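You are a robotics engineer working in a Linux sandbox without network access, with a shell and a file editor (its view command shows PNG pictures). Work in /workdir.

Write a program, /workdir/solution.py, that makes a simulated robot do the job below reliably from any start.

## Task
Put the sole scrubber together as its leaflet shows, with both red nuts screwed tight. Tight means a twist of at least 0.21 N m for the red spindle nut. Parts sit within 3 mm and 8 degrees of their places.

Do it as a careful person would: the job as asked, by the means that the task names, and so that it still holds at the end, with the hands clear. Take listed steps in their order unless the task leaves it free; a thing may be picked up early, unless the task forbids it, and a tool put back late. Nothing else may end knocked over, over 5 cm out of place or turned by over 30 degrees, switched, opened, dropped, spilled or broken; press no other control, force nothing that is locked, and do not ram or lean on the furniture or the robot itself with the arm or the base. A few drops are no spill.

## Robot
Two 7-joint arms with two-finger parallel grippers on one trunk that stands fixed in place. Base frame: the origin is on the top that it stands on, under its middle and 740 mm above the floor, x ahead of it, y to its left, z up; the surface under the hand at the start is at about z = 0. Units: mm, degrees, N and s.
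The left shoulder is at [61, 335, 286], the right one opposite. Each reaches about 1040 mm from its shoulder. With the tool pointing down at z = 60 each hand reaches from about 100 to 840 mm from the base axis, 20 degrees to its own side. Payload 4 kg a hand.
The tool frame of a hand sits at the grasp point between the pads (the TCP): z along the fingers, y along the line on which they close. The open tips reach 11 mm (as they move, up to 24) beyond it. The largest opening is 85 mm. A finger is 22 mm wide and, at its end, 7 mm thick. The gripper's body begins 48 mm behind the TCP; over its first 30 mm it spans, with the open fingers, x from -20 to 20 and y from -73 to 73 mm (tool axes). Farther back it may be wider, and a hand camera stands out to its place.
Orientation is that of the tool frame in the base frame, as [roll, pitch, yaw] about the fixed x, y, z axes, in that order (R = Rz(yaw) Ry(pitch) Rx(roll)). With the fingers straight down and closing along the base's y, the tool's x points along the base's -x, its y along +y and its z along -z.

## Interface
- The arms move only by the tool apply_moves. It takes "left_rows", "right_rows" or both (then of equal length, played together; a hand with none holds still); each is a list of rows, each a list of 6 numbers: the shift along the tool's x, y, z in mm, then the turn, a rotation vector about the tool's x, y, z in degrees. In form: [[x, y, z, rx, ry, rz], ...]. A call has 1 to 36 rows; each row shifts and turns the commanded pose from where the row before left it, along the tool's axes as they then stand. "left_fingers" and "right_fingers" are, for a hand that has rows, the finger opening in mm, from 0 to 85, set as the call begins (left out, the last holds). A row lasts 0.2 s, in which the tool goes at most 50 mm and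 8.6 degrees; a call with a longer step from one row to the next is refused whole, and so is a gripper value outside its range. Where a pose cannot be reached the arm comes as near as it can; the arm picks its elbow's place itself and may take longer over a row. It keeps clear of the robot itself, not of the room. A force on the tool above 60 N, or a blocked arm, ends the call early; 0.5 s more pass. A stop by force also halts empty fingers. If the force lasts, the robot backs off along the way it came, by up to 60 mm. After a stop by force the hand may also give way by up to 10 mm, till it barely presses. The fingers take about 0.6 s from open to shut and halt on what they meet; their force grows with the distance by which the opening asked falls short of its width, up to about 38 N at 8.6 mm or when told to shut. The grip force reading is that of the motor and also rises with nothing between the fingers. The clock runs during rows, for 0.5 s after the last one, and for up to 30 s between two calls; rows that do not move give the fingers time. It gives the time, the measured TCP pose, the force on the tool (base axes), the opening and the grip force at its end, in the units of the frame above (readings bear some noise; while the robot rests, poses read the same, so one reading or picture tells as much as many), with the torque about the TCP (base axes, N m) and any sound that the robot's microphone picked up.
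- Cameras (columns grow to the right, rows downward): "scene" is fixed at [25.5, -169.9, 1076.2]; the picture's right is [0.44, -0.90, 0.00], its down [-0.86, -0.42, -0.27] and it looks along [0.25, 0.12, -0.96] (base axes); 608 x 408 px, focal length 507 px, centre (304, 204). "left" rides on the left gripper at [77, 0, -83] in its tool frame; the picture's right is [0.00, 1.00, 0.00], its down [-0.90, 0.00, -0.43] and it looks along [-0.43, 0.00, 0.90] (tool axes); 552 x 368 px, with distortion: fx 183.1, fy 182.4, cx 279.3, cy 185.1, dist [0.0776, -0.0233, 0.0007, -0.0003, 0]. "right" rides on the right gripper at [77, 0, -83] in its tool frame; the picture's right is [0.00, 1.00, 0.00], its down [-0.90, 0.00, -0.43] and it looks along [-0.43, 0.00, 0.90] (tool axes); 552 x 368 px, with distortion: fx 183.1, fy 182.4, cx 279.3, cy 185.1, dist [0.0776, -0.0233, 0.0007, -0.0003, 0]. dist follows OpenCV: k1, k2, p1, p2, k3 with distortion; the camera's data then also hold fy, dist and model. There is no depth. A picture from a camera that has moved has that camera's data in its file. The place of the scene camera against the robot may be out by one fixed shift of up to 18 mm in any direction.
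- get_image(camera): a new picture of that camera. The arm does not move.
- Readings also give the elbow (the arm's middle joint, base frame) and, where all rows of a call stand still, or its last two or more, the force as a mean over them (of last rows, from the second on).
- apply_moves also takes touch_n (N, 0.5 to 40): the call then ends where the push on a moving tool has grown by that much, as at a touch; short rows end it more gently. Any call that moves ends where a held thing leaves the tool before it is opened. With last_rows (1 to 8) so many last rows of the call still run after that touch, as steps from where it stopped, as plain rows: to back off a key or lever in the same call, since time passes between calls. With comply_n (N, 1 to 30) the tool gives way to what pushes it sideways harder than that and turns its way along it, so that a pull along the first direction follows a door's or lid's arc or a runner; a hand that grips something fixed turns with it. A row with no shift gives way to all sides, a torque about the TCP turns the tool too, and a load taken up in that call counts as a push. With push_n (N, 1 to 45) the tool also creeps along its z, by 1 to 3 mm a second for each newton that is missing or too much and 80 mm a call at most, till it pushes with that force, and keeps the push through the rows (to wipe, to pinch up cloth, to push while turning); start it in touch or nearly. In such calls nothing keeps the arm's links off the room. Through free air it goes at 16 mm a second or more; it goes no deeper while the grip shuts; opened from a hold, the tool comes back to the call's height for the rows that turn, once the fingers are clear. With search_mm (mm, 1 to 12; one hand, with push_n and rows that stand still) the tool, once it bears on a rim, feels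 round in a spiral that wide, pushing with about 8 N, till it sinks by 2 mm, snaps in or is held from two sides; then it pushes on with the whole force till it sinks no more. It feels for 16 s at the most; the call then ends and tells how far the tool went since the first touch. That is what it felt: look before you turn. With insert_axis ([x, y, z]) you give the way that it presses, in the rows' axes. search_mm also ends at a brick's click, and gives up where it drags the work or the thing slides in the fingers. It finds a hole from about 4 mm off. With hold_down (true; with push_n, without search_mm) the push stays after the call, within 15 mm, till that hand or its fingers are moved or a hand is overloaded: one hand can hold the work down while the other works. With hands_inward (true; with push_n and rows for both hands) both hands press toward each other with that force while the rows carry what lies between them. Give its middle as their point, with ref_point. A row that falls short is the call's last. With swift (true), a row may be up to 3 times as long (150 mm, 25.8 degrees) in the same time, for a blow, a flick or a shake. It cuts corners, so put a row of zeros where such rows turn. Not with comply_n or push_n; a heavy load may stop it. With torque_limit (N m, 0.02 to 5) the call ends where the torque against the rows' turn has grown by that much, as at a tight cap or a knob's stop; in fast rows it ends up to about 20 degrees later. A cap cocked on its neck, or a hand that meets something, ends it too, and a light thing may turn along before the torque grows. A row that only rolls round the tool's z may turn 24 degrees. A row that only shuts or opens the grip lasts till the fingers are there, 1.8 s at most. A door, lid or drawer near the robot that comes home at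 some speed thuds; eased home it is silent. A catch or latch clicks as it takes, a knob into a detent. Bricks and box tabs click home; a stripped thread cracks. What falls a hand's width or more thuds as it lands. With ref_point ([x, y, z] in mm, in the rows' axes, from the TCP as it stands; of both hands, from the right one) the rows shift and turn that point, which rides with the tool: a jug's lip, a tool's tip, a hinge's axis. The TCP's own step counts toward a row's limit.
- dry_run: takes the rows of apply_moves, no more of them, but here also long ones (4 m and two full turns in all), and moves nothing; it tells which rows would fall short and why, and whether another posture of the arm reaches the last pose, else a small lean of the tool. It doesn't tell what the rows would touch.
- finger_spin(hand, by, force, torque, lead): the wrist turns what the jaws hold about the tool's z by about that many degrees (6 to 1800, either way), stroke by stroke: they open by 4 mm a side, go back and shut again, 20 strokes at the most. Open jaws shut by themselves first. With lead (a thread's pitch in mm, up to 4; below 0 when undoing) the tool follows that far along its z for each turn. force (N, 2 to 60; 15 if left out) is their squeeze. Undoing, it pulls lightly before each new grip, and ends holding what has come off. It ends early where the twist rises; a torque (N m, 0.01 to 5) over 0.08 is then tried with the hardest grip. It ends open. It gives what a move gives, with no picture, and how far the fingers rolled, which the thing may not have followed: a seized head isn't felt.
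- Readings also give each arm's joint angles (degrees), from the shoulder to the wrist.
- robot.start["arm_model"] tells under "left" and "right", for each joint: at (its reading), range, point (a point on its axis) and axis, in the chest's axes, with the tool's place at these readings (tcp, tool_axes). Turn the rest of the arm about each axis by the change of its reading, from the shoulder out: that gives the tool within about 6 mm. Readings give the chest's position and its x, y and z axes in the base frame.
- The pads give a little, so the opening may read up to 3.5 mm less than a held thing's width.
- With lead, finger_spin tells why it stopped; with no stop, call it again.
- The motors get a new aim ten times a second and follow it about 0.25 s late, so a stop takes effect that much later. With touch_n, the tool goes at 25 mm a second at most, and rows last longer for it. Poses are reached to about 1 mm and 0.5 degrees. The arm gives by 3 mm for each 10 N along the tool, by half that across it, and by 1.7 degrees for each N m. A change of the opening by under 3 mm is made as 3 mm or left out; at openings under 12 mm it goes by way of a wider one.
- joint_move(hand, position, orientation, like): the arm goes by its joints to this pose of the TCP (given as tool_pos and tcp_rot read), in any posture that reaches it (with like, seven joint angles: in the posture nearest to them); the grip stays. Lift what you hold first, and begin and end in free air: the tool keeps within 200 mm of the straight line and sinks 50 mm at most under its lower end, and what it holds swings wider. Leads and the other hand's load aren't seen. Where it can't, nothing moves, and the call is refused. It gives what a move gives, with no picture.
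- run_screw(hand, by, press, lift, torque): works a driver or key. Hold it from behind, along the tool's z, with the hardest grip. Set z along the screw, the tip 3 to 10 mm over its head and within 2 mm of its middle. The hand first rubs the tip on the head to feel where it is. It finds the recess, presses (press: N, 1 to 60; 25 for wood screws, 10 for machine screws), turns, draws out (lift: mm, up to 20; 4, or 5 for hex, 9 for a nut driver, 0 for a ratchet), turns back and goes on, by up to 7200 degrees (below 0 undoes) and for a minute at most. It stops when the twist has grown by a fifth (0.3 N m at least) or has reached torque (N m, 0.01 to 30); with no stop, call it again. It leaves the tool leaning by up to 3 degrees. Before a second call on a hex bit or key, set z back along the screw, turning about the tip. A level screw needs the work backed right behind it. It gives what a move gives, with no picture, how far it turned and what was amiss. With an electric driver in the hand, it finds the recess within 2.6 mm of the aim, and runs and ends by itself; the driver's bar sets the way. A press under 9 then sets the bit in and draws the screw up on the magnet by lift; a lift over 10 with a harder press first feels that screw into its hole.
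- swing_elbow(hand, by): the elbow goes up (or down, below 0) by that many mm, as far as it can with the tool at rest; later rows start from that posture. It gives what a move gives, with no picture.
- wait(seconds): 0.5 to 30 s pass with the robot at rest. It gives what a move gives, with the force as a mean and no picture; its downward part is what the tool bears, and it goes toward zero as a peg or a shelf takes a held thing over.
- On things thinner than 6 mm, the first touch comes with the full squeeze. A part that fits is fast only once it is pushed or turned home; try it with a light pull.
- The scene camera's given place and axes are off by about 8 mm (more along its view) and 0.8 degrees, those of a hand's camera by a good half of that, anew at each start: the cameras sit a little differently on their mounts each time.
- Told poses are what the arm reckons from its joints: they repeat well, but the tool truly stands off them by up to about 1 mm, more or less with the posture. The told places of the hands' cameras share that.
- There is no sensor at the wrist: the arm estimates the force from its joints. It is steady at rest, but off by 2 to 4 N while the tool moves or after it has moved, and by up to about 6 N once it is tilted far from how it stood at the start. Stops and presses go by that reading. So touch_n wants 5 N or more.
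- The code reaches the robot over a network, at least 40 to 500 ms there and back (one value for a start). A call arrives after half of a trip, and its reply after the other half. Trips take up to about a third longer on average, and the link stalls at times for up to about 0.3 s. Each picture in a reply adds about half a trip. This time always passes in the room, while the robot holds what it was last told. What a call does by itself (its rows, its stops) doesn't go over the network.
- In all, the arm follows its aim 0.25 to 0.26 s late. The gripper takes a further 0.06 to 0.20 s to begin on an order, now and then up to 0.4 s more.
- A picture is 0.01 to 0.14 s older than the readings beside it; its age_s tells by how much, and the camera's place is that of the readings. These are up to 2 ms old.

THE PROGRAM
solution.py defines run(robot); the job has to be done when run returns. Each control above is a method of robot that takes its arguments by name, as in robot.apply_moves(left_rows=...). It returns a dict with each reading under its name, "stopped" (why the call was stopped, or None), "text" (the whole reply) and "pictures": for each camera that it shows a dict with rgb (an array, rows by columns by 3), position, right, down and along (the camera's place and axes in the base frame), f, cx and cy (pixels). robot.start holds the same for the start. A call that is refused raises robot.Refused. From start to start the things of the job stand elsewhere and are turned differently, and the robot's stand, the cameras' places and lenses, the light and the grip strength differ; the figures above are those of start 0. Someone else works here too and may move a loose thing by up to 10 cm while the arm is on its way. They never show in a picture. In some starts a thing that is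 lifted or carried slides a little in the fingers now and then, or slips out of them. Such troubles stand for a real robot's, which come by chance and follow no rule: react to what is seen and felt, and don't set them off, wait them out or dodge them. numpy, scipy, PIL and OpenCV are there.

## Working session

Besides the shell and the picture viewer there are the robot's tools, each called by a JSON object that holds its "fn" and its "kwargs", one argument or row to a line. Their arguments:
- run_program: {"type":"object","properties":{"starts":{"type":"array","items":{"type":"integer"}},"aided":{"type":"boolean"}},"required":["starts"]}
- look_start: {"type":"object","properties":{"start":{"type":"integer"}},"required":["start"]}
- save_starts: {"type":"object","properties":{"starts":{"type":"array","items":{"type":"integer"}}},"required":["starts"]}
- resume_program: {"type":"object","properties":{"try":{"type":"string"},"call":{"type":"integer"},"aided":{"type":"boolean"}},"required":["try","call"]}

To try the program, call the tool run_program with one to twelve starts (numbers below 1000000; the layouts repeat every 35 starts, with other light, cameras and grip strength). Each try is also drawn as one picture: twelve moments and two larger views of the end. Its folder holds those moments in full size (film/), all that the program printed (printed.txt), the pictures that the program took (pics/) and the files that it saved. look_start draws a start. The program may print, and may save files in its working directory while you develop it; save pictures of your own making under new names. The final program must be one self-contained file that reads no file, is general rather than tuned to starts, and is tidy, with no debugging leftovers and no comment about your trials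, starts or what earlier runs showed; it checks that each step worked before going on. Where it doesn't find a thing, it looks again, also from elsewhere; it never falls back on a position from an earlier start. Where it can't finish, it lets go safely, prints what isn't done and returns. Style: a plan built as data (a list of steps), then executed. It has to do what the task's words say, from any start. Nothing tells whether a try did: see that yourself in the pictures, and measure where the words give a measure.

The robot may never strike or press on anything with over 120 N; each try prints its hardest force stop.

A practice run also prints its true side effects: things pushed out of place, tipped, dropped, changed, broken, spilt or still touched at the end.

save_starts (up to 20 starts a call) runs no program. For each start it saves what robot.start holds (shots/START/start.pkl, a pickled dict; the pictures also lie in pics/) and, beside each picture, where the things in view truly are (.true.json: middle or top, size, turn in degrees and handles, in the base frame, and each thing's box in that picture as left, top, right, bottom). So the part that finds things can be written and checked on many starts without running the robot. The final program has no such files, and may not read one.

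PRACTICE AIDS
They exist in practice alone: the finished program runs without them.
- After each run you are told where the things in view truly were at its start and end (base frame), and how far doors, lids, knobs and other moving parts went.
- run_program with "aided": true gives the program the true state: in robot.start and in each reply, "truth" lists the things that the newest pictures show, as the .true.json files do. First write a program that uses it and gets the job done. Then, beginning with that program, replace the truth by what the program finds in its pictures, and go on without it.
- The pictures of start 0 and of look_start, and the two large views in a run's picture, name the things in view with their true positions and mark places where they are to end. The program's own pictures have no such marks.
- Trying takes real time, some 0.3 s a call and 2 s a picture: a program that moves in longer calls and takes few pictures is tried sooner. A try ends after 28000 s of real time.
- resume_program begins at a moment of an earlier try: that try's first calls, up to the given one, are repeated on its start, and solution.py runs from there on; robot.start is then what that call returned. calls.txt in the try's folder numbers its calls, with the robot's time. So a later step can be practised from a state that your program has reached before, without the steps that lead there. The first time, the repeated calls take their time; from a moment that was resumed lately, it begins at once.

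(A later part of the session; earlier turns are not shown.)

View /workdir/viz/p.png

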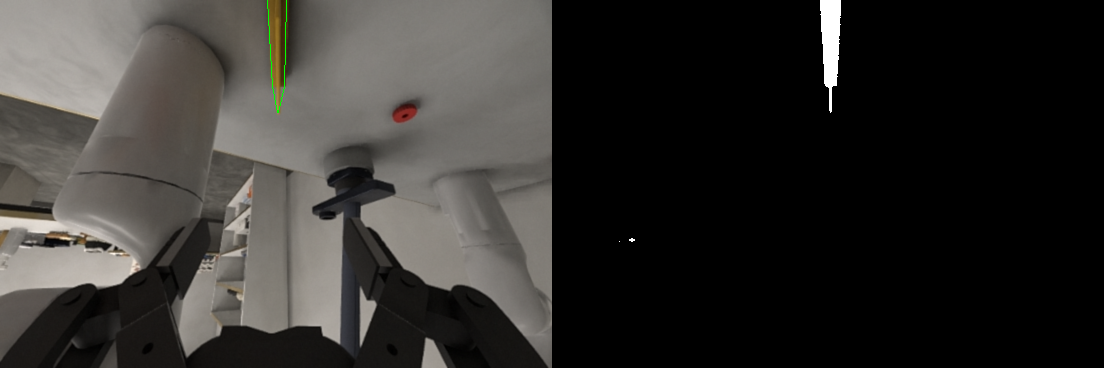

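```bash
cd /workdir; f(){ grep -B${3:-4} -A${4:-0} -E "$2" runs/027_start$1/log.txt | grep -vE 'route|slant' | cut -c1-170; }; f 10 'in: calls 21'; f 11 '#405 t' 4 7; f 3 '#105 t' 4 6;  g(){ python dev/calls.py 027_start$1 $2 $3 $4 | cut -c1-260 | sed 's/stopped in[^[]*/STOP /; s/apply//; s/{.touch_n.: //; s/ g [0-9.]*//' ; }; g 3 74 84 flange; g 11 370 379 guard; g 10 186 195 black
```

```text
pick right [159. 289.   0.] yaw 190 lean -20 gap 17.6
  held #200 [156.34 288.37] 33.1 w 54.8 in tool [ 6.63  0.   25.37] truth ([159.0, 289.0, 9.0], -149.0, 0)
  in: calls 21 foot 75.9 seat [427.8   59.66  65.  ] 90 truth ([428.0, 60.0, 74.0], -90.0, 0)
  in: calls 3 foot 49.9 seat [ 428.03 -155.21   50.  ] 0 truth ([428.0, -156.0, 81.0], -90.0, 0)
== #362 t=801.3 mount guard 1
pick right [ 315. -257.    0.] yaw 241 lean 0 gap 38.0
  held #370 [ 314.37 -256.57] 61.9 w 4.0 in tool [-0.59  0.   65.1 ] truth ([315.0, -256.0, 31.0], -28.0, 0)
!! #405 t=881.6 SETBACK in insert: the part does not go into its seat
#406 set_down
== #415 t=911.5 mount guard 1
pick right [ 360. -280.    0.] yaw 240 lean 0 gap 47.2
  held #423 [ 360.11 -279.47] 60.9 w 4.0 in tool [ 1.17 -0.   65.6 ] truth ([360.0, -280.0, 31.0], -29.0, 0)
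  in: calls 3 foot 50.0 seat [428.1  114.79  50.  ] 0 truth ([428.0, 115.0, 81.0], -90.0, 0)
== #433 t=954.5 mount nut -1
pick left [ 291. -118.    0.] yaw 120 lean 0 gap 16.8
survey {'right': (array([428.05, -21.75,   0.  ]), np.float64(-0.29)), 'left': (array([427.74, -20.61,   0.  ]), np.float64(-0.14))} missing [] solids 7
== #64 t=135.5 mount flange -1
pick left [272.  -5.   0.] yaw 140 lean 0 gap 14.2
  held #74 [271.97  -4.18] 27.8 w 39.9 in tool [ 0.7 -0.  24.9] truth ([272.0, -4.0, 5.0], -62.0, 0)
!! #105 t=230.8 SETBACK in insert: the part does not go into its seat
#106 set_down
== #115 t=256.6 mount flange -1
pick left [ 280. -320.    0.] yaw 110 lean 0 gap 34.9
  held #124 [ 280.43 -320.52] 5.5 w 39.5 in tool [-0.55 -0.   25.  ] truth ([281.0, -320.0, 5.0], -84.0, 0)
  in: calls 3 foot 76.0 seat [ 427.55 -100.61   56.  ] 0 truth ([428.0, -100.0, 61.0], -90.0, 0)
== #134 t=298.2 mount flange 1
74 image left [([272.0, -4.0, 5.0], -62.0, 0)]
75 t=180.3  l 1 20} p [271.4  -3.9  35.4] r [180.  -0. -40.] w 39.9 F [ 1.1  0.4 -0.7]   [([272.0, -5.0, 15.0], -62.0, 0)]
76 t=182.0  l 1 20} p [271.   -4.2  60.6] r [180.  -0. -40.] w 39.9 F [ 1.1  0.3 -2. ]   [([272.0, -5.0, 40.0], -62.0, 0)]
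77 t=187.4  l 4 20} p [270.9  -3.5 175. ] r [180.  -0. -40.] w 39.9 F [ 1.4 -0.9 -1.1]   [([272.0, -4.0, 155.0], -62.0, 0)]
78 t=190.2 joint l   p [ 427.6 -100.1  204.8] r [180.  -0. -68.] w 39.5 F [-0.3  1.4 -2.8] q [49. 39. -1. 69.  1. 72. 18.]  [([428.0, -101.0, 185.0], -82.0, 0)]
79 dry_run every row is in reach
80 t=192.2  l 1 12} p [ 427.  -100.   180.1] r [180.  -0. -68.] w 39.5 F [ 0.5  0.3 -1.2]   [([428.0, -100.0, 160.0], -82.0, 0)]
81 t=196.6  l 36 6} p [427.5 -99.7 146.7] r [180.  -0. -68.] w 39.5 F [0.2 0.  0.4]  STOP [([428.0, -100.0, 127.0], -82.0, 0)]
82 t=197.5  l 1 15} p [428.4 -99.6 149.8] r [180.  -0. -67.] w 39.5 F [ 0.3  0.2 -1.3]   [([429.0, -100.0, 130.0], -82.0, 0)]
83 t=199.2  l 25 6} p [ 427.6 -100.1  147.1] r [180.  -0. -68.] w 39.5 F [-0.3  0.8  0.2]  STOP [([428.0, -100.0, 127.0], -82.0, 0)]
84 t=200.2  l 1 15} p [426.6 -99.9 150.1] r [-180.   -0.  -68.] w 39.5 F [ 1.   0.2 -1.1]   [([427.0, -100.0, 130.0], -82.0, 0)]
370 t=816.7  r 1 {'right_fingers': 0.0} p [ 314.7 -256.2   65.1] r [-180.   -0.   62.] w 4.0 F [0.6 0.1 1.2]   [([315.0, -256.0, 31.0], -28.0, 0)]
371 t=817.8  r 1 20} p [ 315.3 -256.4   75.7] r [180.  -0.  62.] w 4.0 F [-0.6 -0.1  1. ]   [([316.0, -256.0, 42.0], -28.0, 0)]
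372 t=819.4  r 1 20} p [ 314.3 -256.6  100.1] r [180.  -0.  62.] w 4.0 F [-0.4  0.6  0.4]   [([314.0, -257.0, 66.0], -28.0, 0)]
373 t=824.6  r 4 20} p [ 314.6 -256.8  215.2] r [-180.   -0.   62.] w 4.0 F [ 0.2 -0.5  0.3]   [([315.0, -257.0, 181.0], -28.0, 0)]
374 t=830.3 joint r   p [428.7 114.2 245. ] r [180.  -0.   0.] w 4.0 F [ 0.8 -0.6  0.2] q [ 51.  40.   1.  61.  -1.  80. -50.]  [([429.0, 114.0, 205.0], -90.0, 0)]
375 dry_run every row is in reach
376 t=835.5  r 4 12} p [428.7 114.7 133.9] r [180.  -0.   0.] w 4.0 F [0.3 0.3 0.8]   [([429.0, 115.0, 93.0], -90.0, 0)]
377 t=838.3  r 22 5} p [429.  115.  128.2] r [180.  -0.   0.] w 4.0 F [ 0.5 -0.5  2.2]  STOP [([429.0, 115.0, 88.0], -90.0, 0)]
378 t=839.1  r 1 15} p [430.  114.9 130.8] r [-180.   -0.    0.] w 4.0 F [1.1 0.3 0.6]   [([430.0, 115.0, 91.0], -90.0, 0)]
379 t=841.3  r 20 5} p [430.2 115.6 128.2] r [180.  -0.   0.] w 4.0 F [0.7 0.2 2.1]  STOP [([430.0, 115.0, 88.0], -90.0, 0)]
186 dry_run every row is in reach
187 t=437.9  r 1 12} p [ 427.7 -100.1  179.7] r [-180.   10.   67.] w 54.8 F [ 0.5 -1.4  0.2]   [([428.0, -99.0, 164.0], -180.0, 0)]
188 t=445.7  r 36 6} p [ 427.8 -100.2   99.1] r [-180.   10.   67.] w 54.8 F [-0.5 -2.5 -0.5]   [([428.0, -100.0, 83.0], -180.0, 0)]
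189 t=446.7  r 1 {'right_fingers': 65.8} p [427.8 -99.2  99. ] r [-180.   10.   67.] w 66.5 F [ 0.1  0.  -0.9]   [([428.0, -100.0, 74.0], 180.0, 0)]
190 t=451.4  r 4 20} p [427.8 -99.8 204.9] r [-180.   10.   67.] w 66.5 F [ 0.7 -1.4 -1.9]   [([428.0, -100.0, 74.0], 180.0, 0)]
191 image right [([428.0, -100.0, 74.0], 180.0, 0)]
192 t=457.2 joint r   p [185.4 288.4 175. ] r [180.  20.  10.] w 66.5 F [-0.2 -0.7  0.4] q [ 70.  60.  -0.  36. -17.  94. -60.]  [([159.0, 289.0, 9.0], -149.0, 0)]
193 dry_run every row is in reach
194 image right [([159.0, 289.0, 9.0], -149.0, 0)]
195 t=461.4  r 3 12, 'right_fingers': 71.0} p [185.1 288.5 100.2] r [-180.   20.   10.] w 71.5 F [-0.9 -0.1  0.8]   [([159.0, 289.0, 9.0], -149.0, 0)]
```

```bash
cd /workdir; ls; wc -l src/*.py; cat src/a_head.py src/b_camera.py
```

```text
dev
lg.sh
mk.sh
mont.py
pics
runs
shots
solution.py
src
start0
tt.py
viz
  171 src/a_head.py
  217 src/b_camera.py
  299 src/c_parts.py
   61 src/d_arm.py
  111 src/e_map.py
  135 src/f_hand.py
  284 src/g_plan.py
  317 src/h_job.py
 1595 total
"""Put the sole scrubber together as its leaflet shows.

The hand cameras survey the bench, are calibrated on the housing, and yield the parts and a
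height map of all that stands in the way.  PLAN is then executed step by step: for each step a
part, an arm and a grasp are chosen that keep clear of the map, and the result is checked.
Lengths are in mm and angles in degrees; the bench top is at z = 0.
"""
from contextlib import suppress
from dataclasses import dataclass, field
from functools import cache, cached_property
from itertools import product

import cv2
import numpy as np
from scipy import ndimage
from scipy.optimize import least_squares
from scipy.spatial.transform import Rotation

# ---------------------------------------------------------------- the kit and its leaflet

PLAN = [  # (action, part, side of the housing: -1 right, 0 middle, +1 left)
    ("mount", "flange", -1), ("mount", "flange", 1), ("mount", "brush", 0),
    ("mount", "black ring", -1), ("mount", "black ring", 1),
    ("mount", "blue ring", -1), ("mount", "blue ring", 1),
    ("mount", "white ring", -1), ("mount", "white ring", 1),
    ("mount", "flange", -1), ("mount", "flange", 1),
    ("mount", "guard", -1), ("mount", "guard", 1),
    ("mount", "nut", -1), ("tighten", "nut", -1),
    ("mount", "nut", 1), ("tighten", "nut", 1),
]


@dataclass(frozen=True)
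class Kind:
    slabs: tuple  # from its foot up: half sizes along its own x and y, and the height of each slab's top
    period: float  # the turn after which it fits again; 0 if it fits at any turn
    width: float  # between the pads, which close along its y
    floor: float  # height of the fingertips over its foot when it is held
    falls: tuple = ()  # the other ways in which it can lie, as turns about its own axes

    @cached_property
    def half(self):
        return max(self.slabs)[:2]

    @property
    def height(self):
        return self.slabs[-1][2]

    @property
    def round(self):
        return self.half[0] == self.half[1]

    @property
    def middle(self):
        return np.array([0, 0, self.height / 2])

    @cached_property
    def hull(self):
        """Points whose convex hull is the part's."""
        points, bottom = [], 0.0
        for half_x, half_y, top in self.slabs:
            for z in (bottom, top):
                points += list(circle(half_x, z, 24)[0]) if self.round else product((-half_x, half_x), (-half_y, half_y), [z])
            bottom = top
        return np.array(points)


RING = Kind(((27.5, 27.5, 18.0),), 90.0, 55.0, 3.0, (("y", 90),))
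KINDS = {"flange": Kind(((20.0, 20.0, 9.0),), 90.0, 40.0, 2.0),
         "black ring": RING, "blue ring": RING, "white ring": RING,
         "nut": Kind(((10.0, 10.0, 4.0), (15.0, 15.0, 14.0)), 0.0, 29.0, 4.0, (("y", 90), ("y", 180))),
         "guard": Kind(((45.0, 9.0, 15.0), (45.0, 2.5, 62.0)), 180.0, 4.0, 40.0, (("x", 98), ("y", 90))),
         "brush": Kind(((45.0, 25.0, 12.0), (42.5, 22.5, 32.0)), 180.0, 45.0, 15.0, (("x", 90), ("y", 90), ("y", 180)))}
CELL, LEVEL_STEP = 2.0, 6.0  # of the bench maps
BOARD_Z = 300.0  # how high a leaning board is taken to be

# The housing, in its own frame: x across, y along, origin on the bench under its middle.
DECK_Z, FRAME_Z, COLLAR_Z, SHOULDER_Z, PIN_Z = 50.0, 57.0, 56.0, 122.0, 143.0
THREAD_Z = 135.0  # of a nut's foot as it takes the thread
SPINDLE_Y, SLOT_Y, COLLAR_R, FRAME_WALL = 80.0, 135.0, 16.0, 4.0
FRAMES = [(0.0, 45.7, 25.7), (-SLOT_Y, 45.7, 9.7), (SLOT_Y, 45.7, 9.7)]  # y, inner half sizes
HOUSING_HALF = (72.0, 152.0)
HUB_R, HOLE_HALF = 14.3, 6.5
THREAD_PITCH = 1.25

UP = np.array([0.0, 0.0, 1.0])
HANDS = ("right", "left")
SIDE = {"right": -1, "left": 1}


# ---------------------------------------------------------------- small geometry

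def turn(axis, angle):
    """Rotation matrix about one of the axes 'x', 'y', 'z'."""
    c, s = np.cos(np.radians(angle)), np.sin(np.radians(angle))
    return np.array({"x": [[1, 0, 0], [0, c, -s], [0, s, c]],
                     "y": [[c, 0, s], [0, 1, 0], [-s, 0, c]],
                     "z": [[c, -s, 0], [s, c, 0], [0, 0, 1]]}[axis], float)


def pointing_down(yaw, lean=0.0):
    """Tool axes with the camera looking toward yaw; lean tips the hand about its closing line."""
    return turn("z", yaw) @ np.diag([-1.0, 1.0, -1.0]) @ turn("y", lean)


def wrap(angle, period=360.0):
    return (angle + period / 2) % period - period / 2


def unit(vectors):
    return vectors / np.maximum(np.linalg.norm(vectors, axis=-1, keepdims=True), 1e-9)


@dataclass
class Pose:
    p: np.ndarray
    R: np.ndarray

    @staticmethod
    def flat(x, y, z=0.0, yaw=0.0):
        return Pose(np.array([x, y, z], float), turn("z", yaw))

    @property
    def yaw(self):
        return np.degrees(np.arctan2(self.R[1, 0], self.R[0, 0]))

    @property
    def upright(self):
        """Whether a part in this pose stands level on its foot."""
        return bool(self.R[2, 2] > 0.9999)

    def __call__(self, points):
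        return np.asarray(points) @ self.R.T + self.p

    def __mul__(self, other):
        return Pose(self(other.p), self.R @ other.R)

    def inverse(self):
        return Pose(-self.R.T @ self.p, self.R.T)

    def shifted(self, by):
        return Pose(self.p + by, self.R)

    def step_to(self, other):
        """The shift and the turn (rotation vector), in this pose's own axes, that lead to the other."""
        return np.r_[self.R.T @ (other.p - self.p), Rotation.from_matrix(self.R.T @ other.R).as_rotvec(degrees=True)]

    def nudged(self, step):
        """This pose after a shift and a turn (rotation vector) in its own axes."""
        return self * Pose(np.asarray(step[:3], float), Rotation.from_rotvec(step[3:], degrees=True).as_matrix())


def circle(radius, z, count=32):
    """Points of a level circle and their outward normals."""
    angles = np.linspace(0, 2 * np.pi, count, endpoint=False)
    normals = np.c_[np.cos(angles), np.sin(angles), np.zeros(count)]
    return normals * radius + UP * z, normals


def rectangle(half_x, half_y, z, corner, spacing):
    """Points on the sides of a level rectangle, short of its corners, and their outward normals."""
    points, normals = [], []
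    for normal in np.array([[1.0, 0, 0], [-1, 0, 0], [0, 1, 0], [0, -1, 0]]):
        along = np.cross(UP, normal)
        out, half = abs(normal @ [half_x, half_y, 0]), abs(along @ [half_x, half_y, 0]) - corner
        for offset in np.linspace(-half, half, max(2, int(2 * half / spacing) + 1)):
            points.append(normal * out + along * offset + UP * z)
            normals.append(normal)
    return np.array(points), np.array(normals)


# ---------------------------------------------------------------- pictures

FINGER_OUTLINE = [(0, 335), (70, 268), (130, 245), (178, 202), (236, 202), (236, 285), (324, 285),
                  (324, 202), (382, 202), (430, 245), (490, 268), (552, 325), (552, 368), (0, 368)]


class Eye:
    """A hand camera: its lens, its white balance and its mount on the tool."""

    def __init__(self, picture, tool):
        self.focal = np.array([picture["f"], picture["fy"]])
        self.centre = np.array([picture["cx"], picture["cy"]])
        self.dist = np.array(picture["dist"])
        axes = np.c_[picture["right"], picture["down"], picture["along"]]
        self.mount = tool.inverse() * Pose(np.array(picture["position"], float), axes)
        self.free = np.zeros(picture["rgb"].shape[:2], np.uint8)  # pixels not hidden by open fingers
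        self.free[3:-3, 3:-3] = 1
        cv2.fillPoly(self.free, [np.array(FINGER_OUTLINE)], 0)
        self.white = np.ones(3, np.float32)

    def balance(self, views):
        """Take the bench, which fills most of these views, as neutral grey of brightness 1."""
        self.white = np.median(np.concatenate([v.rgb[self.free > 0][::7] for v in views]), 0).astype(np.float32)

    def pixels(self, points):
        """Pixels of points given in the camera's axes, and whether the lens takes them in."""
        depth = np.maximum(points[..., 2], 1e-3)
        x, y = np.clip(points[..., 0] / depth, -3, 3), np.clip(points[..., 1] / depth, -3, 3)
        k1, k2, p1, p2, k3 = self.dist.tolist()
        r2 = x * x + y * y
        gain = 1 + r2 * (k1 + r2 * (k2 + r2 * k3))
        bent = np.stack([x * gain + 2 * p1 * x * y + p2 * (r2 + 2 * x * x),
                         y * gain + 2 * p2 * x * y + p1 * (r2 + 2 * y * y)], -1)
        return bent * self.focal + self.centre, (points[..., 2] > 1) & (r2 < 3.0)


class View:
    """One picture and the tool pose it was taken from."""

    def __init__(self, eye, rgb, tool):
        self.eye, self.rgb, self.tool = eye, rgb, tool

    @property
    def camera(self):
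        return self.tool * self.eye.mount

    def project(self, points, camera=None):
        camera = camera or self.camera
        return self.eye.pixels((points - camera.p) @ camera.R)[0]

    def locate(self, points):
        """Pixels of the points (far outside the picture where the lens misses them)."""
        camera = self.camera
        pixels, seen = self.eye.pixels((points - camera.p) @ camera.R)
        return np.where(seen[..., None], pixels, -99).astype(np.float32)

    def sample(self, image, points):
        """Values of the image at a 2-D array of points, and where open fingers don't hide them."""
        pixels = self.locate(points)
        return (cv2.remap(image, pixels, None, cv2.INTER_LINEAR),
                cv2.remap(self.eye.free, pixels, None, cv2.INTER_NEAREST) > 0)

    def shows(self, points):
        return self.sample(self.eye.free, points[None])[1][0]

    def colours(self):
        return self.rgb.astype(np.float32) / self.eye.white

    def channel(self, name):
        return tint(self.colours(), name)


def tint(colours, name):
    """How much white-balanced colours show the named quality."""
    red, green, blue = np.moveaxis(colours, -1, 0)
    level = colours.max(-1) + 0.12
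    return {"light": lambda: (red + green + blue) / 3,
            "warm": lambda: red - blue,
            "green": lambda: (green - red) / level,
            "red": lambda: (red - green - np.abs(green - blue)) / level,
            "orange": lambda: np.minimum(red - blue, 2.5 * (green - blue)) / level,
            "yellow": lambda: (np.minimum(red, green) - blue) / level,
            "blue": lambda: (blue - red) / level}[name]()


def level_grid(xs, ys, z):
    return np.stack(np.broadcast_arrays(xs[:, None], ys[None, :], z), -1)


def match_oblong(image, cell, half_x, half_y):
    """For each cell of a map, how well an oblong there is filled and set off from its rim, and its best turn."""
    reach = int((np.hypot(half_x, half_y) + 15) / cell)
    offsets, yaws, scores = np.arange(-reach, reach + 1) * cell, np.arange(0, 180, 3), []
    for yaw in yaws:
        beyond = np.abs(level_grid(offsets, offsets, 0.0) @ turn("z", yaw))[..., :2] - [half_x, half_y]
        core, rim = beyond.max(-1) < 0, (beyond.max(-1) >= 0) & (beyond.max(-1) < 12)
        ends, sides = rim & (beyond[..., 0] >= 0), rim & (beyond[..., 1] >= 0)
        scores.append(cv2.filter2D(image, -1, core / core.sum() - 0.25 * (ends / ends.sum() + sides / sides.sum())))
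    return np.max(scores, 0), yaws[np.argmax(scores, 0)]


def find_edges(view, image, points, normals, reach, sign):
    """Search the image across the model's edges for the steepest rise (sign 1), fall (-1) or either (0).

    Returns the pixels found, the search directions and the steepness.
    """
    start = view.project(points)
    along = view.project(points + 0.1 * np.cross(UP, normals)) - start
    across = unit(along[:, ::-1] * [1, -1])
    across *= np.sign(((view.project(points + 0.1 * normals) - start) * across).sum(1))[:, None]
    return search_across(image, start, across, reach, sign)


def search_across(image, start, across, reach, sign):
    steps = np.arange(-reach - 0.75, reach + 0.76, 0.25)
    track = (start[:, None] + steps[None, :, None] * across[:, None]).astype(np.float32)
    profile = cv2.remap(image, track, None, cv2.INTER_CUBIC)
    slope = profile[:, 4:] - profile[:, :-4]
    slope = np.where(np.reshape(sign, (-1, 1)) == 0, np.abs(slope), slope * np.reshape(sign, (-1, 1)))
    best, rows = slope[:, 1:-1].argmax(1) + 1, np.arange(len(start))
    before, peak, after = slope[rows, best - 1], slope[rows, best], slope[rows, best + 1]
    fine = np.clip(0.5 * (before - after) / np.minimum(before - 2 * peak + after, -1e-6), -1, 1)
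    return start + (steps[best + 2] + 0.25 * fine)[:, None] * across, across, peak


# ---------------------------------------------------------------- the housing, and calibration on it

def spot_housing(views):
    """Rough pose of the housing: the green oblong of its size that the views agree on."""
    xs, ys = np.arange(100, 800, 2 * CELL), np.arange(-600, 600, 2 * CELL)
    votes, count = 0, 0
    for view in views:
        green, seen = view.sample(view.channel("green"), level_grid(xs, ys, DECK_Z))
        votes, count = votes + (seen & (green > 0.13)), count + seen
    green = ndimage.grey_closing(votes / np.maximum(count, 2), 5) ** 3
    scores, yaws = match_oblong(green.astype(np.float32), 2 * CELL, *HOUSING_HALF)
    row, column = np.unravel_index(scores.argmax(), scores.shape)
    return Pose.flat(xs[row], ys[column], 0, wrap(yaws[row, column], 180)) if scores.max() > 0.3 else None


def match_frames(view, housing):
    """Pixels of the deck's four outer frame corners, by matching a drawing of the black frames."""
    cell = 1.5
    xs, ys = np.arange(-105, 105.1, cell), np.arange(-195, 195.1, cell)
    x, y = np.meshgrid(xs[28:-28], ys[28:-28], indexing="ij")
    black = np.hypot(x, np.abs(y) - SPINDLE_Y) < COLLAR_R
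    for middle, half_x, half_y in FRAMES:
        outside = np.maximum(np.abs(x) - half_x, np.abs(y - middle) - half_y)
        black |= (outside > -0.5) & (outside < FRAME_WALL + 0.5)
    drawing = cv2.GaussianBlur(black.astype(np.float32), (0, 0), 1.0)
    drawing -= cv2.GaussianBlur(drawing, (0, 0), 5.0)
    shade = -np.log(view.colours()[..., 1] + 0.1)
    best = (-1.0, None)
    for scale, yaw in product(np.arange(0.94, 1.061, 0.015), np.arange(-6, 6.1, 1.5)):
        guess = housing * Pose.flat(0, 0, (DECK_Z + FRAME_Z) / 2, yaw)
        top, seen = view.sample(shade, guess(level_grid(xs * scale, ys * scale, 0.0)))
        seen = seen.astype(np.float32)
        top = seen * (top - cv2.GaussianBlur(top * seen, (0, 0), 5.0) / (cv2.GaussianBlur(seen, (0, 0), 5.0) + 1e-3))
        _, score, _, (column, row) = cv2.minMaxLoc(cv2.matchTemplate(top, drawing, cv2.TM_CCORR_NORMED))
        if score > best[0]:
            best = (score, guess, scale, np.array([row - 28, column - 28, 0]) * cell)
    _, guess, scale, shift = best
    corners = np.array([[sx * 46.0, sy * 110.0, 0.0] for sx, sy in product((-1, 1), (-1, 1))])
    return corners + UP * (DECK_Z + FRAME_Z) / 2, view.project(guess((corners + shift) * scale))


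def frame_edges(view, housing, reach):
    """Outline of the frames and collars against the green deck: model points, pixels, directions."""
    pieces = []
    for middle, half_x, half_y in FRAMES:
        for wall, outward in ((0.0, -1), (FRAME_WALL, 1)):
            points, normals = rectangle(half_x + wall, half_y + wall, 0.0, 5 + wall, 6)
            pieces.append((points + [0, middle, 0], normals * outward))
    for side in (-1, 1):
        points, normals = circle(COLLAR_R, 0.0, 16)
        pieces.append((points + [0, side * SPINDLE_Y, 0], normals))
    points, normals = map(np.concatenate, zip(*pieces))
    facing = ((housing.inverse()(view.camera.p) - points) * normals).sum(1) > 0
    points[:, 2] = np.where(facing, DECK_Z, FRAME_Z)
    pixels = view.locate(housing(points))
    usable = view.shows(housing(points))
    for side in (-1, 1):
        spindle = view.project(housing(np.linspace([0, side * SPINDLE_Y, DECK_Z], [0, side * SPINDLE_Y, PIN_Z], 30)))
        usable &= np.linalg.norm(pixels[:, None] - spindle, axis=2).min(1) > 9
    points, normals = points[usable], normals[usable]
    found, across, steep = find_edges(view, view.colours()[..., 1].copy(), housing(points), normals @ housing.R.T, reach, 1)
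    clear = steep > 0.4 * np.median(steep)
    return points[clear], found[clear], across[clear]


def calibrate(views, housing):
    """Fit the camera's mount and the housing's pose to views from all round.

    Returns the pose and the median misfit in pixels.
    """
    eye = views[0].eye

    def adjust(sights):
        def moved(step):
            return housing * Pose.flat(step[0], step[1], 0, step[2]), eye.mount.nudged(step[3:])

        def misfit(step):
            pose, mount = moved(step)
            return np.concatenate([((view.project(pose(points), view.tool * mount) - found) * across).sum(1)
                                   for view, (points, found, across) in zip(views, sights)] + [0.05 * step])

        fit = least_squares(misfit, np.zeros(9), loss="soft_l1", f_scale=0.3, max_nfev=25)
        return (*moved(fit.x), np.median(np.abs(fit.fun)))

    matches = [match_frames(view, housing) for view in views]
    housing, eye.mount, error = adjust([(np.repeat(corners, 2, 0), np.repeat(pixels, 2, 0), np.tile(np.eye(2), (4, 1)))
                                        for corners, pixels in matches])
    for reach in (2.0, 1.5, 1.0):
        housing, eye.mount, error = adjust([frame_edges(view, housing, reach) for view in views])
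    return housing, error
```

```bash
cd /workdir; cat src/d_arm.py src/f_hand.py
```

```text
# ---------------------------------------------------------------- the arms

class Arm:
    """Kinematics of one arm, kept in the elbow-up posture in which its links lie in an upright plane."""

    def __init__(self, start, hand):
        model = start["arm_model"][hand]
        chest = Pose(np.array(start["chest position"]), np.array(start["chest axes"]).T)
        points, tcp = chest(model["point"]), chest(model["tcp"])
        self.shoulder = np.array([points[0, 0], points[0, 1], points[1, 2]])
        self.upper, self.fore, self.hand = np.linalg.norm(np.diff([*points[1:6:2], tcp], axis=0), axis=1)
        self.limits = np.array(model["range"]) + np.outer([5, 3, 3, 4, 5, 4, 7], [1, -1])
        self.limits[3, 0], self.limits[5, 0] = 22, 12  # a nearly straight elbow or wrist follows rows badly
        side = SIDE[hand]
        self.signs = np.array([-side, 1, side, 1, side, 1, side])

    def posture(self, tool):
        """Joint angles that reach the tool pose, or None."""
        wrist = tool.p - self.hand * tool.R[:, 2] - self.shoulder
        bend = (wrist @ wrist - self.upper ** 2 - self.fore ** 2) / (2 * self.upper * self.fore)
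        if abs(bend) > 1:
            return None
        bend = np.arccos(bend)
        pitch = np.arctan2(np.hypot(*wrist[:2]), wrist[2]) - np.arctan2(self.fore * np.sin(bend),
                                                                        self.upper + self.fore * np.cos(bend))
        swing, pitch, bend = np.degrees([np.arctan2(wrist[1], wrist[0]), pitch, bend])
        rest = (turn("z", swing) @ turn("y", pitch + bend)).T @ tool.R * [-1, -1, 1]
        roll = np.degrees(np.arctan2(rest[1, 2], rest[0, 2]))
        rest = turn("z", -roll) @ rest
        tip, spin = np.degrees([np.arctan2(rest[0, 2], rest[2, 2]), np.arctan2(rest[1, 0], rest[1, 1])])
        joints = np.array([swing, pitch, 0, bend, roll, tip, spin]) * self.signs
        return joints if np.all((joints > self.limits[:, 0]) & (joints < self.limits[:, 1])) else None

    def follow(self, tools):
        """Postures that go smoothly through a row of tool poses, or None."""
        postures = []
        for tool in tools:
            postures.append(self.posture(tool))
            if postures[-1] is None:
                return None
        return postures if np.abs(np.diff(postures, axis=0)).max(initial=0) < 35 else None

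    def legs(self, start, goal):
        """Postures that cut a swing into legs so short that the arm takes each straight in its joints."""
        middle = (start + goal) / 2
        ends = [self.links(joints)[2].p for joints in (start, middle, goal)]
        if np.linalg.norm((ends[0] + ends[2]) / 2 - ends[1]) < 70 and np.all(np.abs(goal - start) < [90] * 6 + [140]):
            return [goal]
        return self.legs(start, middle) + self.legs(middle, goal)

    def links(self, joints):
        """Elbow, wrist and tool pose at these joint angles."""
        q = joints * self.signs
        axes = turn("z", q[0]) @ turn("y", q[1])
        elbow = self.shoulder + self.upper * axes[:, 2]
        axes = axes @ turn("z", q[2]) @ turn("y", q[3])
        wrist = elbow + self.fore * axes[:, 2]
        axes = axes @ turn("z", q[4]) @ turn("y", q[5]) @ turn("z", q[6]) * [-1, -1, 1]
        return elbow, wrist, Pose(wrist + self.hand * axes[:, 2], axes)


# ---------------------------------------------------------------- driving a hand

STROKE, PROOF = 150.0, 30.0  # turns with one grip: to run a nut down, and to try slowly whether it is tight
TWIST = 0.3  # N m that a tight nut has to bear; the 0.21 asked for, and a margin for the arm's estimate


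class Setback(Exception):
    """Something did not go as planned; the step can be tried anew."""


class Slip(Setback):
    """A part has left the fingers."""


@dataclass
class Load:
    part: "Part"
    hold: Pose  # the tool's pose in the part's frame
    width: float


class Hand:
    """One arm with its gripper and camera, as the program drives it."""

    def __init__(self, robot, name):
        self.robot, self.name = robot, name
        self.arm = Arm(robot.start, name)
        self.read(robot.start)
        self.aim = self.tool  # the commanded pose, from which rows go on
        self.trail = []  # the poses by which the hand gets back from its work into free air
        self.load = None
        self.parked = False
        self.eye = Eye(robot.start["pictures"][name], self.tool)

    def read(self, reply):
        rotation = Rotation.from_euler("xyz", reply[f"{self.name}_tcp_rot"], degrees=True)
        self.tool = Pose(np.array(reply[f"{self.name}_tool_pos"], float), rotation.as_matrix())
        self.joints = np.array(reply[f"{self.name}_joint angles"], float)
        self.width = reply[f"{self.name}_width"]
        self.stopped = reply["stopped"] or ""

    @property
    def foot(self):
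        """The height of its load's foot."""
        return (self.tool * self.load.hold.inverse()).p[2]

    def holds(self, width):
        return max(width - 4, 2) < self.width < width + 6.5

    def check_load(self, since):
        """Make sure that the fingers still have what they had at that place."""
        if self.load and not self.holds(self.load.width):
            part, self.load = self.load.part, None
            part.lose(since)
            raise Slip(f"the {part.name} has slipped out of the fingers")

    def look(self):
        return View(self.eye, self.robot.get_image(camera=self.name)["pictures"][self.name]["rgb"], self.tool)

    def swing(self, joints, back=True):
        """Go to a posture by the joints; where something stops the arm, it goes back by a leg."""
        for leg in self.arm.legs(self.joints, joints):
            start, goal = self.joints, self.arm.links(leg)[2]
            angles = Rotation.from_matrix(goal.R).as_euler("xyz", degrees=True)
            try:
                self.read(self.robot.joint_move(hand=self.name, position=goal.p.tolist(), orientation=angles.tolist(),
                                                like=leg.tolist()))
            except self.robot.Refused as refusal:
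                raise Setback(f"a move was refused: {refusal}") from refusal
            stopped, arrived = self.stopped, not self.stopped and np.linalg.norm(self.tool.p - goal.p) < 4
            self.aim, self.parked = goal if arrived else self.tool, False
            self.check_load(self.arm.links(start)[2].p)
            if not arrived:
                if back:
                    self.swing(start, back=False)
                raise Setback(f"the arm did not arrive: {stopped}")

    def can_follow(self, tools):
        rows = [start.step_to(goal).tolist() for start, goal in zip([self.aim] + tools, tools)]
        return "fall short" not in self.robot.dry_run(**{f"{self.name}_rows": rows})["text"]

    def slide(self, goal, step=30.0, roll=6.0, opening=None, **options):
        """Go straight to a pose; true if the tool got there with no stop."""
        start = self.aim
        way, twist = goal.p - start.p, start.step_to(goal)[3:]
        count = int(np.clip(np.ceil(max(np.linalg.norm(way) / step, np.linalg.norm(twist) / roll)), 1, 36))
        axes = [start.nudged([0, 0, 0, *twist * k / count]).R for k in range(count)]
        options[f"{self.name}_rows"] = [[*(R.T @ way / count).tolist(), *(twist / count).tolist()] for R in axes]
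        if opening is not None:
            options[f"{self.name}_fingers"] = float(opening)
        self.read(self.robot.apply_moves(**options))
        arrived = not self.stopped and np.linalg.norm(self.tool.p - goal.p) < 5
        if arrived:
            self.aim = goal
        elif "row's line" in self.stopped:
            share = np.clip((self.tool.p - start.p) @ way / max(way @ way, 1e-9), 0, 1)
            self.aim = start.nudged([*start.R.T @ way * share, *twist * share])
        else:
            self.aim = self.tool
        self.check_load(start.p)
        return arrived

    def move(self, goal, **options):
        if not self.slide(goal, **options):
            raise Setback(f"the tool did not arrive: {self.stopped or 'it fell short'}")

    def rise(self):
        """Go back up the trail."""
        while self.trail:
            goal = self.trail.pop()
            if goal.p[2] > self.aim.p[2] + 1:
                self.move(goal, touch_n=20)

    def grip(self, opening):
        self.slide(self.aim, opening=opening)

    def let_go(self):
        self.load = None
        self.grip(min(self.width + RELEASE, 85))

    def stroke(self, start, angle):
        """Take hold of the nut at this pose, turn it on and let go; true if its twist stopped the turn."""
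        width, self.aim = KINDS["nut"].width, self.tool
        self.move(start, roll=20)
        self.grip(0)
        held = self.holds(width)
        if held:
            self.slide(start.nudged([0, 0, THREAD_PITCH * angle / 360, 0, 0, angle]), roll=angle / 10, torque_limit=TWIST)
        borne = "torque grew" in self.stopped
        self.grip(width + SPARE)
        if not held:
            raise Slip("the fingers did not close well on the nut")
        return borne
```

```bash
cd /workdir; cat src/h_job.py
```

```text
# ---------------------------------------------------------------- the job

SURVEY = [  # x, y (outward), z, yaw (outward), lean: views that cover an arm's half of the bench
    (420, 200, 300, 10, 0), (520, 300, 320, 20, -10), (480, 290, 280, 90, -15), (310, 290, 270, 95, -20),
    (330, 300, 270, 165, -20), (340, 150, 270, 180, 0), (210, 90, 270, 180, -10), (250, 100, 270, 265, -15)]
ROUND_THE_HOUSING = [  # ahead, aside, z, yaw: views for the calibration
    (35, 0, 235, 270), (30, -60, 205, 180), (30, 60, 205, 180), (35, 0, 235, 90), (30, 60, 205, 5), (30, -60, 205, 5)]
SEARCH_PLACES = np.array(list(product((230.0, 500.0), (0.0, -300.0, 300.0), [0.0])))  # they cover the bench
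PECKS = {  # for round parts and others: shifts along a part's x and y, and turns, tried where it doesn't go in
    True: [(0, 0, 0), (1, 0, 0), (-1, 0, 0), (0, 1, 0), (0, -1, 0), (0, 0, 6), (0, 0, -6), (1.2, 1.2, 0),
           (-1.2, 1.2, 0), (-1.2, -1.2, 0), (1.2, -1.2, 0), (0, 0, 12), (0, 0, -12)],
    False: [(0, 0, 0), (1, 0, 0), (-1, 0, 0), (0, 1, 0), (0, -1, 0), (2, 0, 0), (-2, 0, 0), (1, 1, 0), (-1, 1, 0),
            (-1, -1, 0), (1, -1, 0), (0, 0, 1.2), (0, 0, -1.2), (3, 0, 0), (-3, 0, 0)]}
ATTEMPTS = 12


def area(middle, reach):
    """The x and y of the cells of a map round a place."""
    return [np.arange(centre - half, centre + half, CELL) for centre, half in zip(middle, np.broadcast_to(reach, 2))]


class Job:
    def __init__(self, robot):
        self.hands = [Hand(robot, name) for name in HANDS]
        self.bench = Bench(self.hands)

    # ---- moving about

    def park(self, hand):
        if not hand.parked:
            hand.rise()
            for joints in self.bench.route(hand, PARK):
                hand.swing(joints)
            hand.parked = True

    def travel(self, hand, tools):
        """Swing the hand through free air to the first of these poses, ready to go on down through the others."""
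        postures = hand.arm.follow(tools)
        if not postures:
            raise Setback("a pose is out of reach")
        hand.rise()
        for other in self.hands:
            if other is not hand:
                self.park(other)
        for joints in self.bench.route(hand, postures[0]):
            hand.swing(joints)
        if tools[1:] and not hand.can_follow(tools[1:]):
            raise Setback("the arm can't go down there")
        hand.trail = tools[:-1]

    def tour(self, hand, tools):
        """Pictures from those of the poses that the hand gets to."""
        views = []
        for tool in tools:
            with suppress(Setback):
                self.travel(hand, [tool])
                views.append(hand.look())
        return views

    def nearest_hand(self, place):
        return min(self.hands, key=lambda hand: np.linalg.norm(hand.arm.shoulder - place) + 150 * hand.parked)

    # ---- looking

    def overview(self, hand, lift=0):
        side = SIDE[hand.name]
        return self.tour(hand, [Pose(np.array([x, side * y, z + lift]), pointing_down(side * yaw, lean))
                                for x, y, z, yaw, lean in SURVEY])

    def circle_housing(self, hand, housing):
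        side = SIDE[hand.name]
        return self.tour(hand, [Pose((housing * Pose.flat(0, 0, 0, side * yaw))([ahead, side * aside, z]),
                                     pointing_down(housing.yaw + side * yaw)) for ahead, aside, z, yaw in ROUND_THE_HOUSING])

    def look_round(self, place):
        """Pictures of a place from several sides."""
        hand = self.nearest_hand(place)
        solids, tools = self.bench.solids(hand), []
        for quarter in range(0, 360, 90):
            options = [Pose(turn("z", quarter + yaw) @ [-back, 0, z] + place * [1, 1, 0], pointing_down(quarter + yaw, lean))
                       for z, lean, back, yaw in product((200, 260), (0, -20, 20), (-30, 40, 120), (0, -30, 30))]
            tools += [tool for tool in options if room(hand.arm, [tool], hand_balls(85), solids) > 25][:1]
        hand.rise()
        hand.grip(85)
        return self.tour(hand, tools)

    def verify(self, hand, place, test):
        """Whether the hand's view of a place passes a test, or else the views from all round it."""
        if test([hand.look()]):
            return True
        views = self.look_round(place)
        return bool(views) and test(views)

    def survey(self):
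        """Calibrate both cameras, and find the housing, the parts and all that is in the way."""
        bench, views, housing = self.bench, [], None
        for hand in self.hands:
            wide = self.overview(hand)
            hand.eye.balance(wide)
            housing = housing or spot_housing(wide) or spot_housing(self.overview(hand, lift=60))
            if not housing:
                raise Setback("the housing was not found")
            close = self.circle_housing(hand, housing)
            housing, misfit = calibrate(close, housing) if len(close) > 3 else (None, np.inf)
            if misfit > 0.7:
                raise Setback("the views of the housing do not agree")
            bench.housing[hand.name] = housing
            views += wide + close
        self.update(views, *area((380, 0), (400, 620)))
        bench.others = map_bench(views, bench.solids(self.hands[0]))

    def update(self, views, xs, ys):
        """Bring the places of the loose parts in an area up to date; true if any lies elsewhere than thought."""
        bench, news, changed = self.bench, [], False
        fixed = bench.others + [Solid.box(bench.housing[HANDS[0]], HOUSING_HALF, FRAME_Z)]
        unseen = [part for part in bench.parts if not part.mounted]
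        for name, rough in spot_parts(views, xs, ys):
            pose = min(solid.distance(rough.p) for solid in fixed) > -8 and sight(views, name, rough)
            same = [part for part in bench.loose(name) if pose and np.linalg.norm(part.pose.p - pose.p) < 15]
            unseen = [part for part in unseen if part not in same]
            if pose and not same:
                news.append((name, pose))

        def may_be_at(part, pose):
            if not part.pose:
                return len(views) > 1
            return (np.linalg.norm(part.pose.p - pose.p) < 140 and showing(views, part.pose(part.kind.middle))
                    and not sight(views, part.name, part.pose))

        for name, pose in news:
            part = next((part for part in unseen if part.name == name and may_be_at(part, pose)), None)
            if part:
                part.pose, part.tries, changed = pose, [], True
                unseen.remove(part)
        return changed

    def search(self, part):
        """Look for a part, however it lies: round the place where it went missing, then farther off."""
        last, part.lost_at = part.lost_at, None
        places = SEARCH_PLACES if last is None else [last, *sorted(SEARCH_PLACES, key=lambda p: np.linalg.norm(p - last))]
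        for place in places:
            views, solids = self.look_round(place), self.bench.solids(self.hands[0])
            part.pose = spot_lost(views, part.name, *area(place, 240), solids) if views else None
            if part.pose and not part.ready:
                near = self.look_round(part.pose.p)
                part.pose = near and spot_lost(near, part.name, *area(part.pose.p, 80), solids) or part.pose
            if part.pose:
                self.update(views, *area(place, 240))
                return

    # ---- handling

    def confirm(self, grasp):
        """Measure the part from where the hand is, and make sure that nothing round it has been moved."""
        part, view = grasp.part, grasp.hand.look()
        pose = sight([view], part.name, part.pose)
        if not pose:
            part.lose(part.pose.p)
            raise Setback(f"the {part.name} was not seen where it lay")
        planned, part.pose = grasp.tool(), pose
        if np.abs(planned.step_to(grasp.tool())).max() > 8:
            part.tries = []
            raise Setback(f"the {part.name} has been moved")
        if self.update([view], *area(pose.p, 160)):
            raise Setback("a part has been moved")

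    @staticmethod
    def take(grasp):
        """Shut the fingers on the part, and see how it sits between them."""
        hand, part, load = grasp.hand, grasp.part, grasp.load()
        hand.grip(0)
        if not hand.holds(load.width):
            hand.grip(load.width + SPARE)
            part.lose(part.pose.p)
            raise Setback(f"the fingers did not close well on the {part.name}")
        pose, closing = hand.tool * load.hold.inverse(), hand.tool.R[:, 1]
        if part.ready and part.kind.round:
            seen, support = measure([hand.look()], part.name, part.pose)
            if support > SEEN and abs(closing @ (seen.p - pose.p)) < 1.5:
                part.pose = seen
        if part.ready:  # the pads have brought it to their middle, and squared it unless it is round
            centred = part.pose.p + closing * (closing @ (pose.p - part.pose.p))
            pose = Pose.flat(*centred[:2], 0, (part.pose if part.kind.round else pose).yaw)
        part.pose, hand.load = pose, Load(part, pose.inverse() * hand.tool, load.width)

    def pick(self, grasp):
        """Take a part and lift it into free air."""
        hand, part = grasp.hand, grasp.part
        opening, solids = part.width + SPARE, self.bench.solids(hand, part)
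        part.tries.append(grasp)
        self.travel(hand, way_out(hand.arm, grasp.tool(), hand_balls(opening), solids, 50) + [grasp.tool()])
        self.confirm(grasp)
        for tool in hand.trail[1:]:
            hand.move(tool, opening=opening, touch_n=12)
        self.confirm(grasp)
        hand.move(grasp.tool(), step=5, touch_n=8)
        self.take(grasp)
        hand.trail = way_out(hand.arm, hand.aim, load_balls(hand.load), solids, 10)
        hand.rise()

    def set_down(self, hand):
        """Lay what the hand holds on a free patch of the bench."""
        part, pose = hand.load.part, self.bench.laying(hand, hand.load)[0]
        if not pose:
            raise Setback(f"there is no room to lay the {part.name} down")
        tool = pose * hand.load.hold
        self.travel(hand, descent(tool))
        hand.move(tool.shifted(UP * 20), touch_n=10)
        hand.slide(tool.shifted(UP * -4), step=2, touch_n=6)
        hand.let_go()
        part.pose, part.tries = pose, []
        hand.rise()

    @staticmethod
    def insert(hand, seat):
        """Lower the load into its seat, feeling round where it lands on an edge, and let it go."""
        def tool(z, peck):
            return seat * Pose.flat(peck[0], peck[1], z - seat.p[2], peck[2]) * hand.load.hold

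        kind = hand.load.part.kind
        ledge = FRAME_Z if not kind.round else SHOULDER_Z if kind.period else PIN_Z  # where it may catch
        lowest = max(seat.p[2], LOWEST_ON_SPINDLE * kind.round)
        hand.move(tool((PIN_Z if kind.round else FRAME_Z) + 12, (0, 0, 0)), touch_n=12)
        for peck in PECKS[kind.round]:
            if any(peck):
                hand.move(tool(hand.foot + 3, peck), touch_n=15)
            hand.slide(tool(lowest - 3 * (lowest == seat.p[2]), peck), step=1.0 + kind.round, touch_n=5 + kind.round)
            if hand.foot < min(lowest + 9, ledge - 2):
                return hand.let_go()
        raise Setback("the part does not go into its seat")

    def fetch(self, name, side):
        """Pick up a part of this name; one that has fallen over is first stood upright. Returns the hand."""
        for _ in range(4):
            for part in self.bench.parts:
                if not part.pose and (part.lost_at is not None or part.name == name and not self.bench.loose(name)):
                    self.search(part)
            grasp = self.bench.choose_grasp(self.bench.loose(name), side)
            if not grasp:
                raise Setback(f"no {name} was found within reach")
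            ready = grasp.part.ready
            self.pick(grasp)
            if ready:
                return grasp.hand
            self.set_down(grasp.hand)
        raise Setback(f"the {name} does not stand upright")

    def mount(self, name, side):
        hand = self.fetch(name, side)
        part, seat = hand.load.part, self.bench.seating(hand, hand.load, side)[0]
        if not seat:
            raise Setback(f"the {name} can't be set in as it is held")
        self.travel(hand, lowering(part.kind, seat, hand.load.hold))
        del hand.trail[1:]
        with suppress(Slip):  # it may have dropped into its seat
            self.insert(hand, seat)
        part.lose(seat.p)
        hand.rise()
        if not self.verify(hand, seat.p, lambda views: on_seat(views, name, seat)):
            raise Setback(f"the {name} is not in its seat")
        part.pose, part.mounted = seat, True

    def tighten(self, name, side):
        """Run the nut down stroke by stroke, until it lies on the stack and bears the twist again and again."""
        if self.bench.stack(side)[-1].name != name:
            self.mount(name, side)
        *_, below, nut = self.bench.stack(side)
        hand, top = self.nearest_hand(nut.pose.p), below.pose.p[2] + below.kind.height
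        home = self.bench.housing[hand.name] * Pose.flat(0, side * SPINDLE_Y, top)
        x, y, _ = home.p - hand.arm.shoulder
        tool = Pose(home([0, 0, 3 + tip_reach(nut.width)]), pointing_down(np.degrees(np.arctan2(y, x)) + 180))
        start = tool.nudged([0, 0, 0, 0, 0, -STROKE / 2])
        self.travel(hand, [tool.shifted(UP * 55), tool])
        hand.grip(nut.width + SPARE)
        hand.move(tool, step=5, touch_n=8)
        tight = False
        with suppress(Slip):
            tight = any(hand.stroke(start, STROKE) and sum(hand.stroke(start, PROOF) for _ in range(4)) >= 3
                        for _ in range(24))
        hand.rise()
        if not tight or not self.verify(hand, home.p, lambda views: lies_flush(views, name, home)):
            if not self.verify(hand, home.p, lambda views: on_seat(views, name, nut.pose)):
                nut.lose(home.p)
            raise Setback("the nut does not come tight on its stack")
        nut.pose = home

    def recover(self):
        """Get into free air, and lay down what is still held."""
        for hand in self.hands:
            hand.rise()
            if hand.load:
                self.set_down(hand)

    def attempt(self, action, *details):
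        """Carry out one step, anew after each setback; returns what kept it from being done, if anything."""
        trouble = None
        for _ in range(ATTEMPTS):
            try:
                self.recover()
                return getattr(self, action)(*details)
            except Setback as setback:
                trouble = setback
        return trouble


def run(robot):
    job = Job(robot)
    steps = [("survey",)] + PLAN
    for index, step in enumerate(steps):
        trouble = job.attempt(*step)
        if trouble:
            print(f"Stopped, as {trouble}. Not done: {steps[index:]}")
            break
    else:
        print("The sole scrubber is put together and both nuts are tight.")
    for hand in job.hands:
        job.attempt("park", hand)
```

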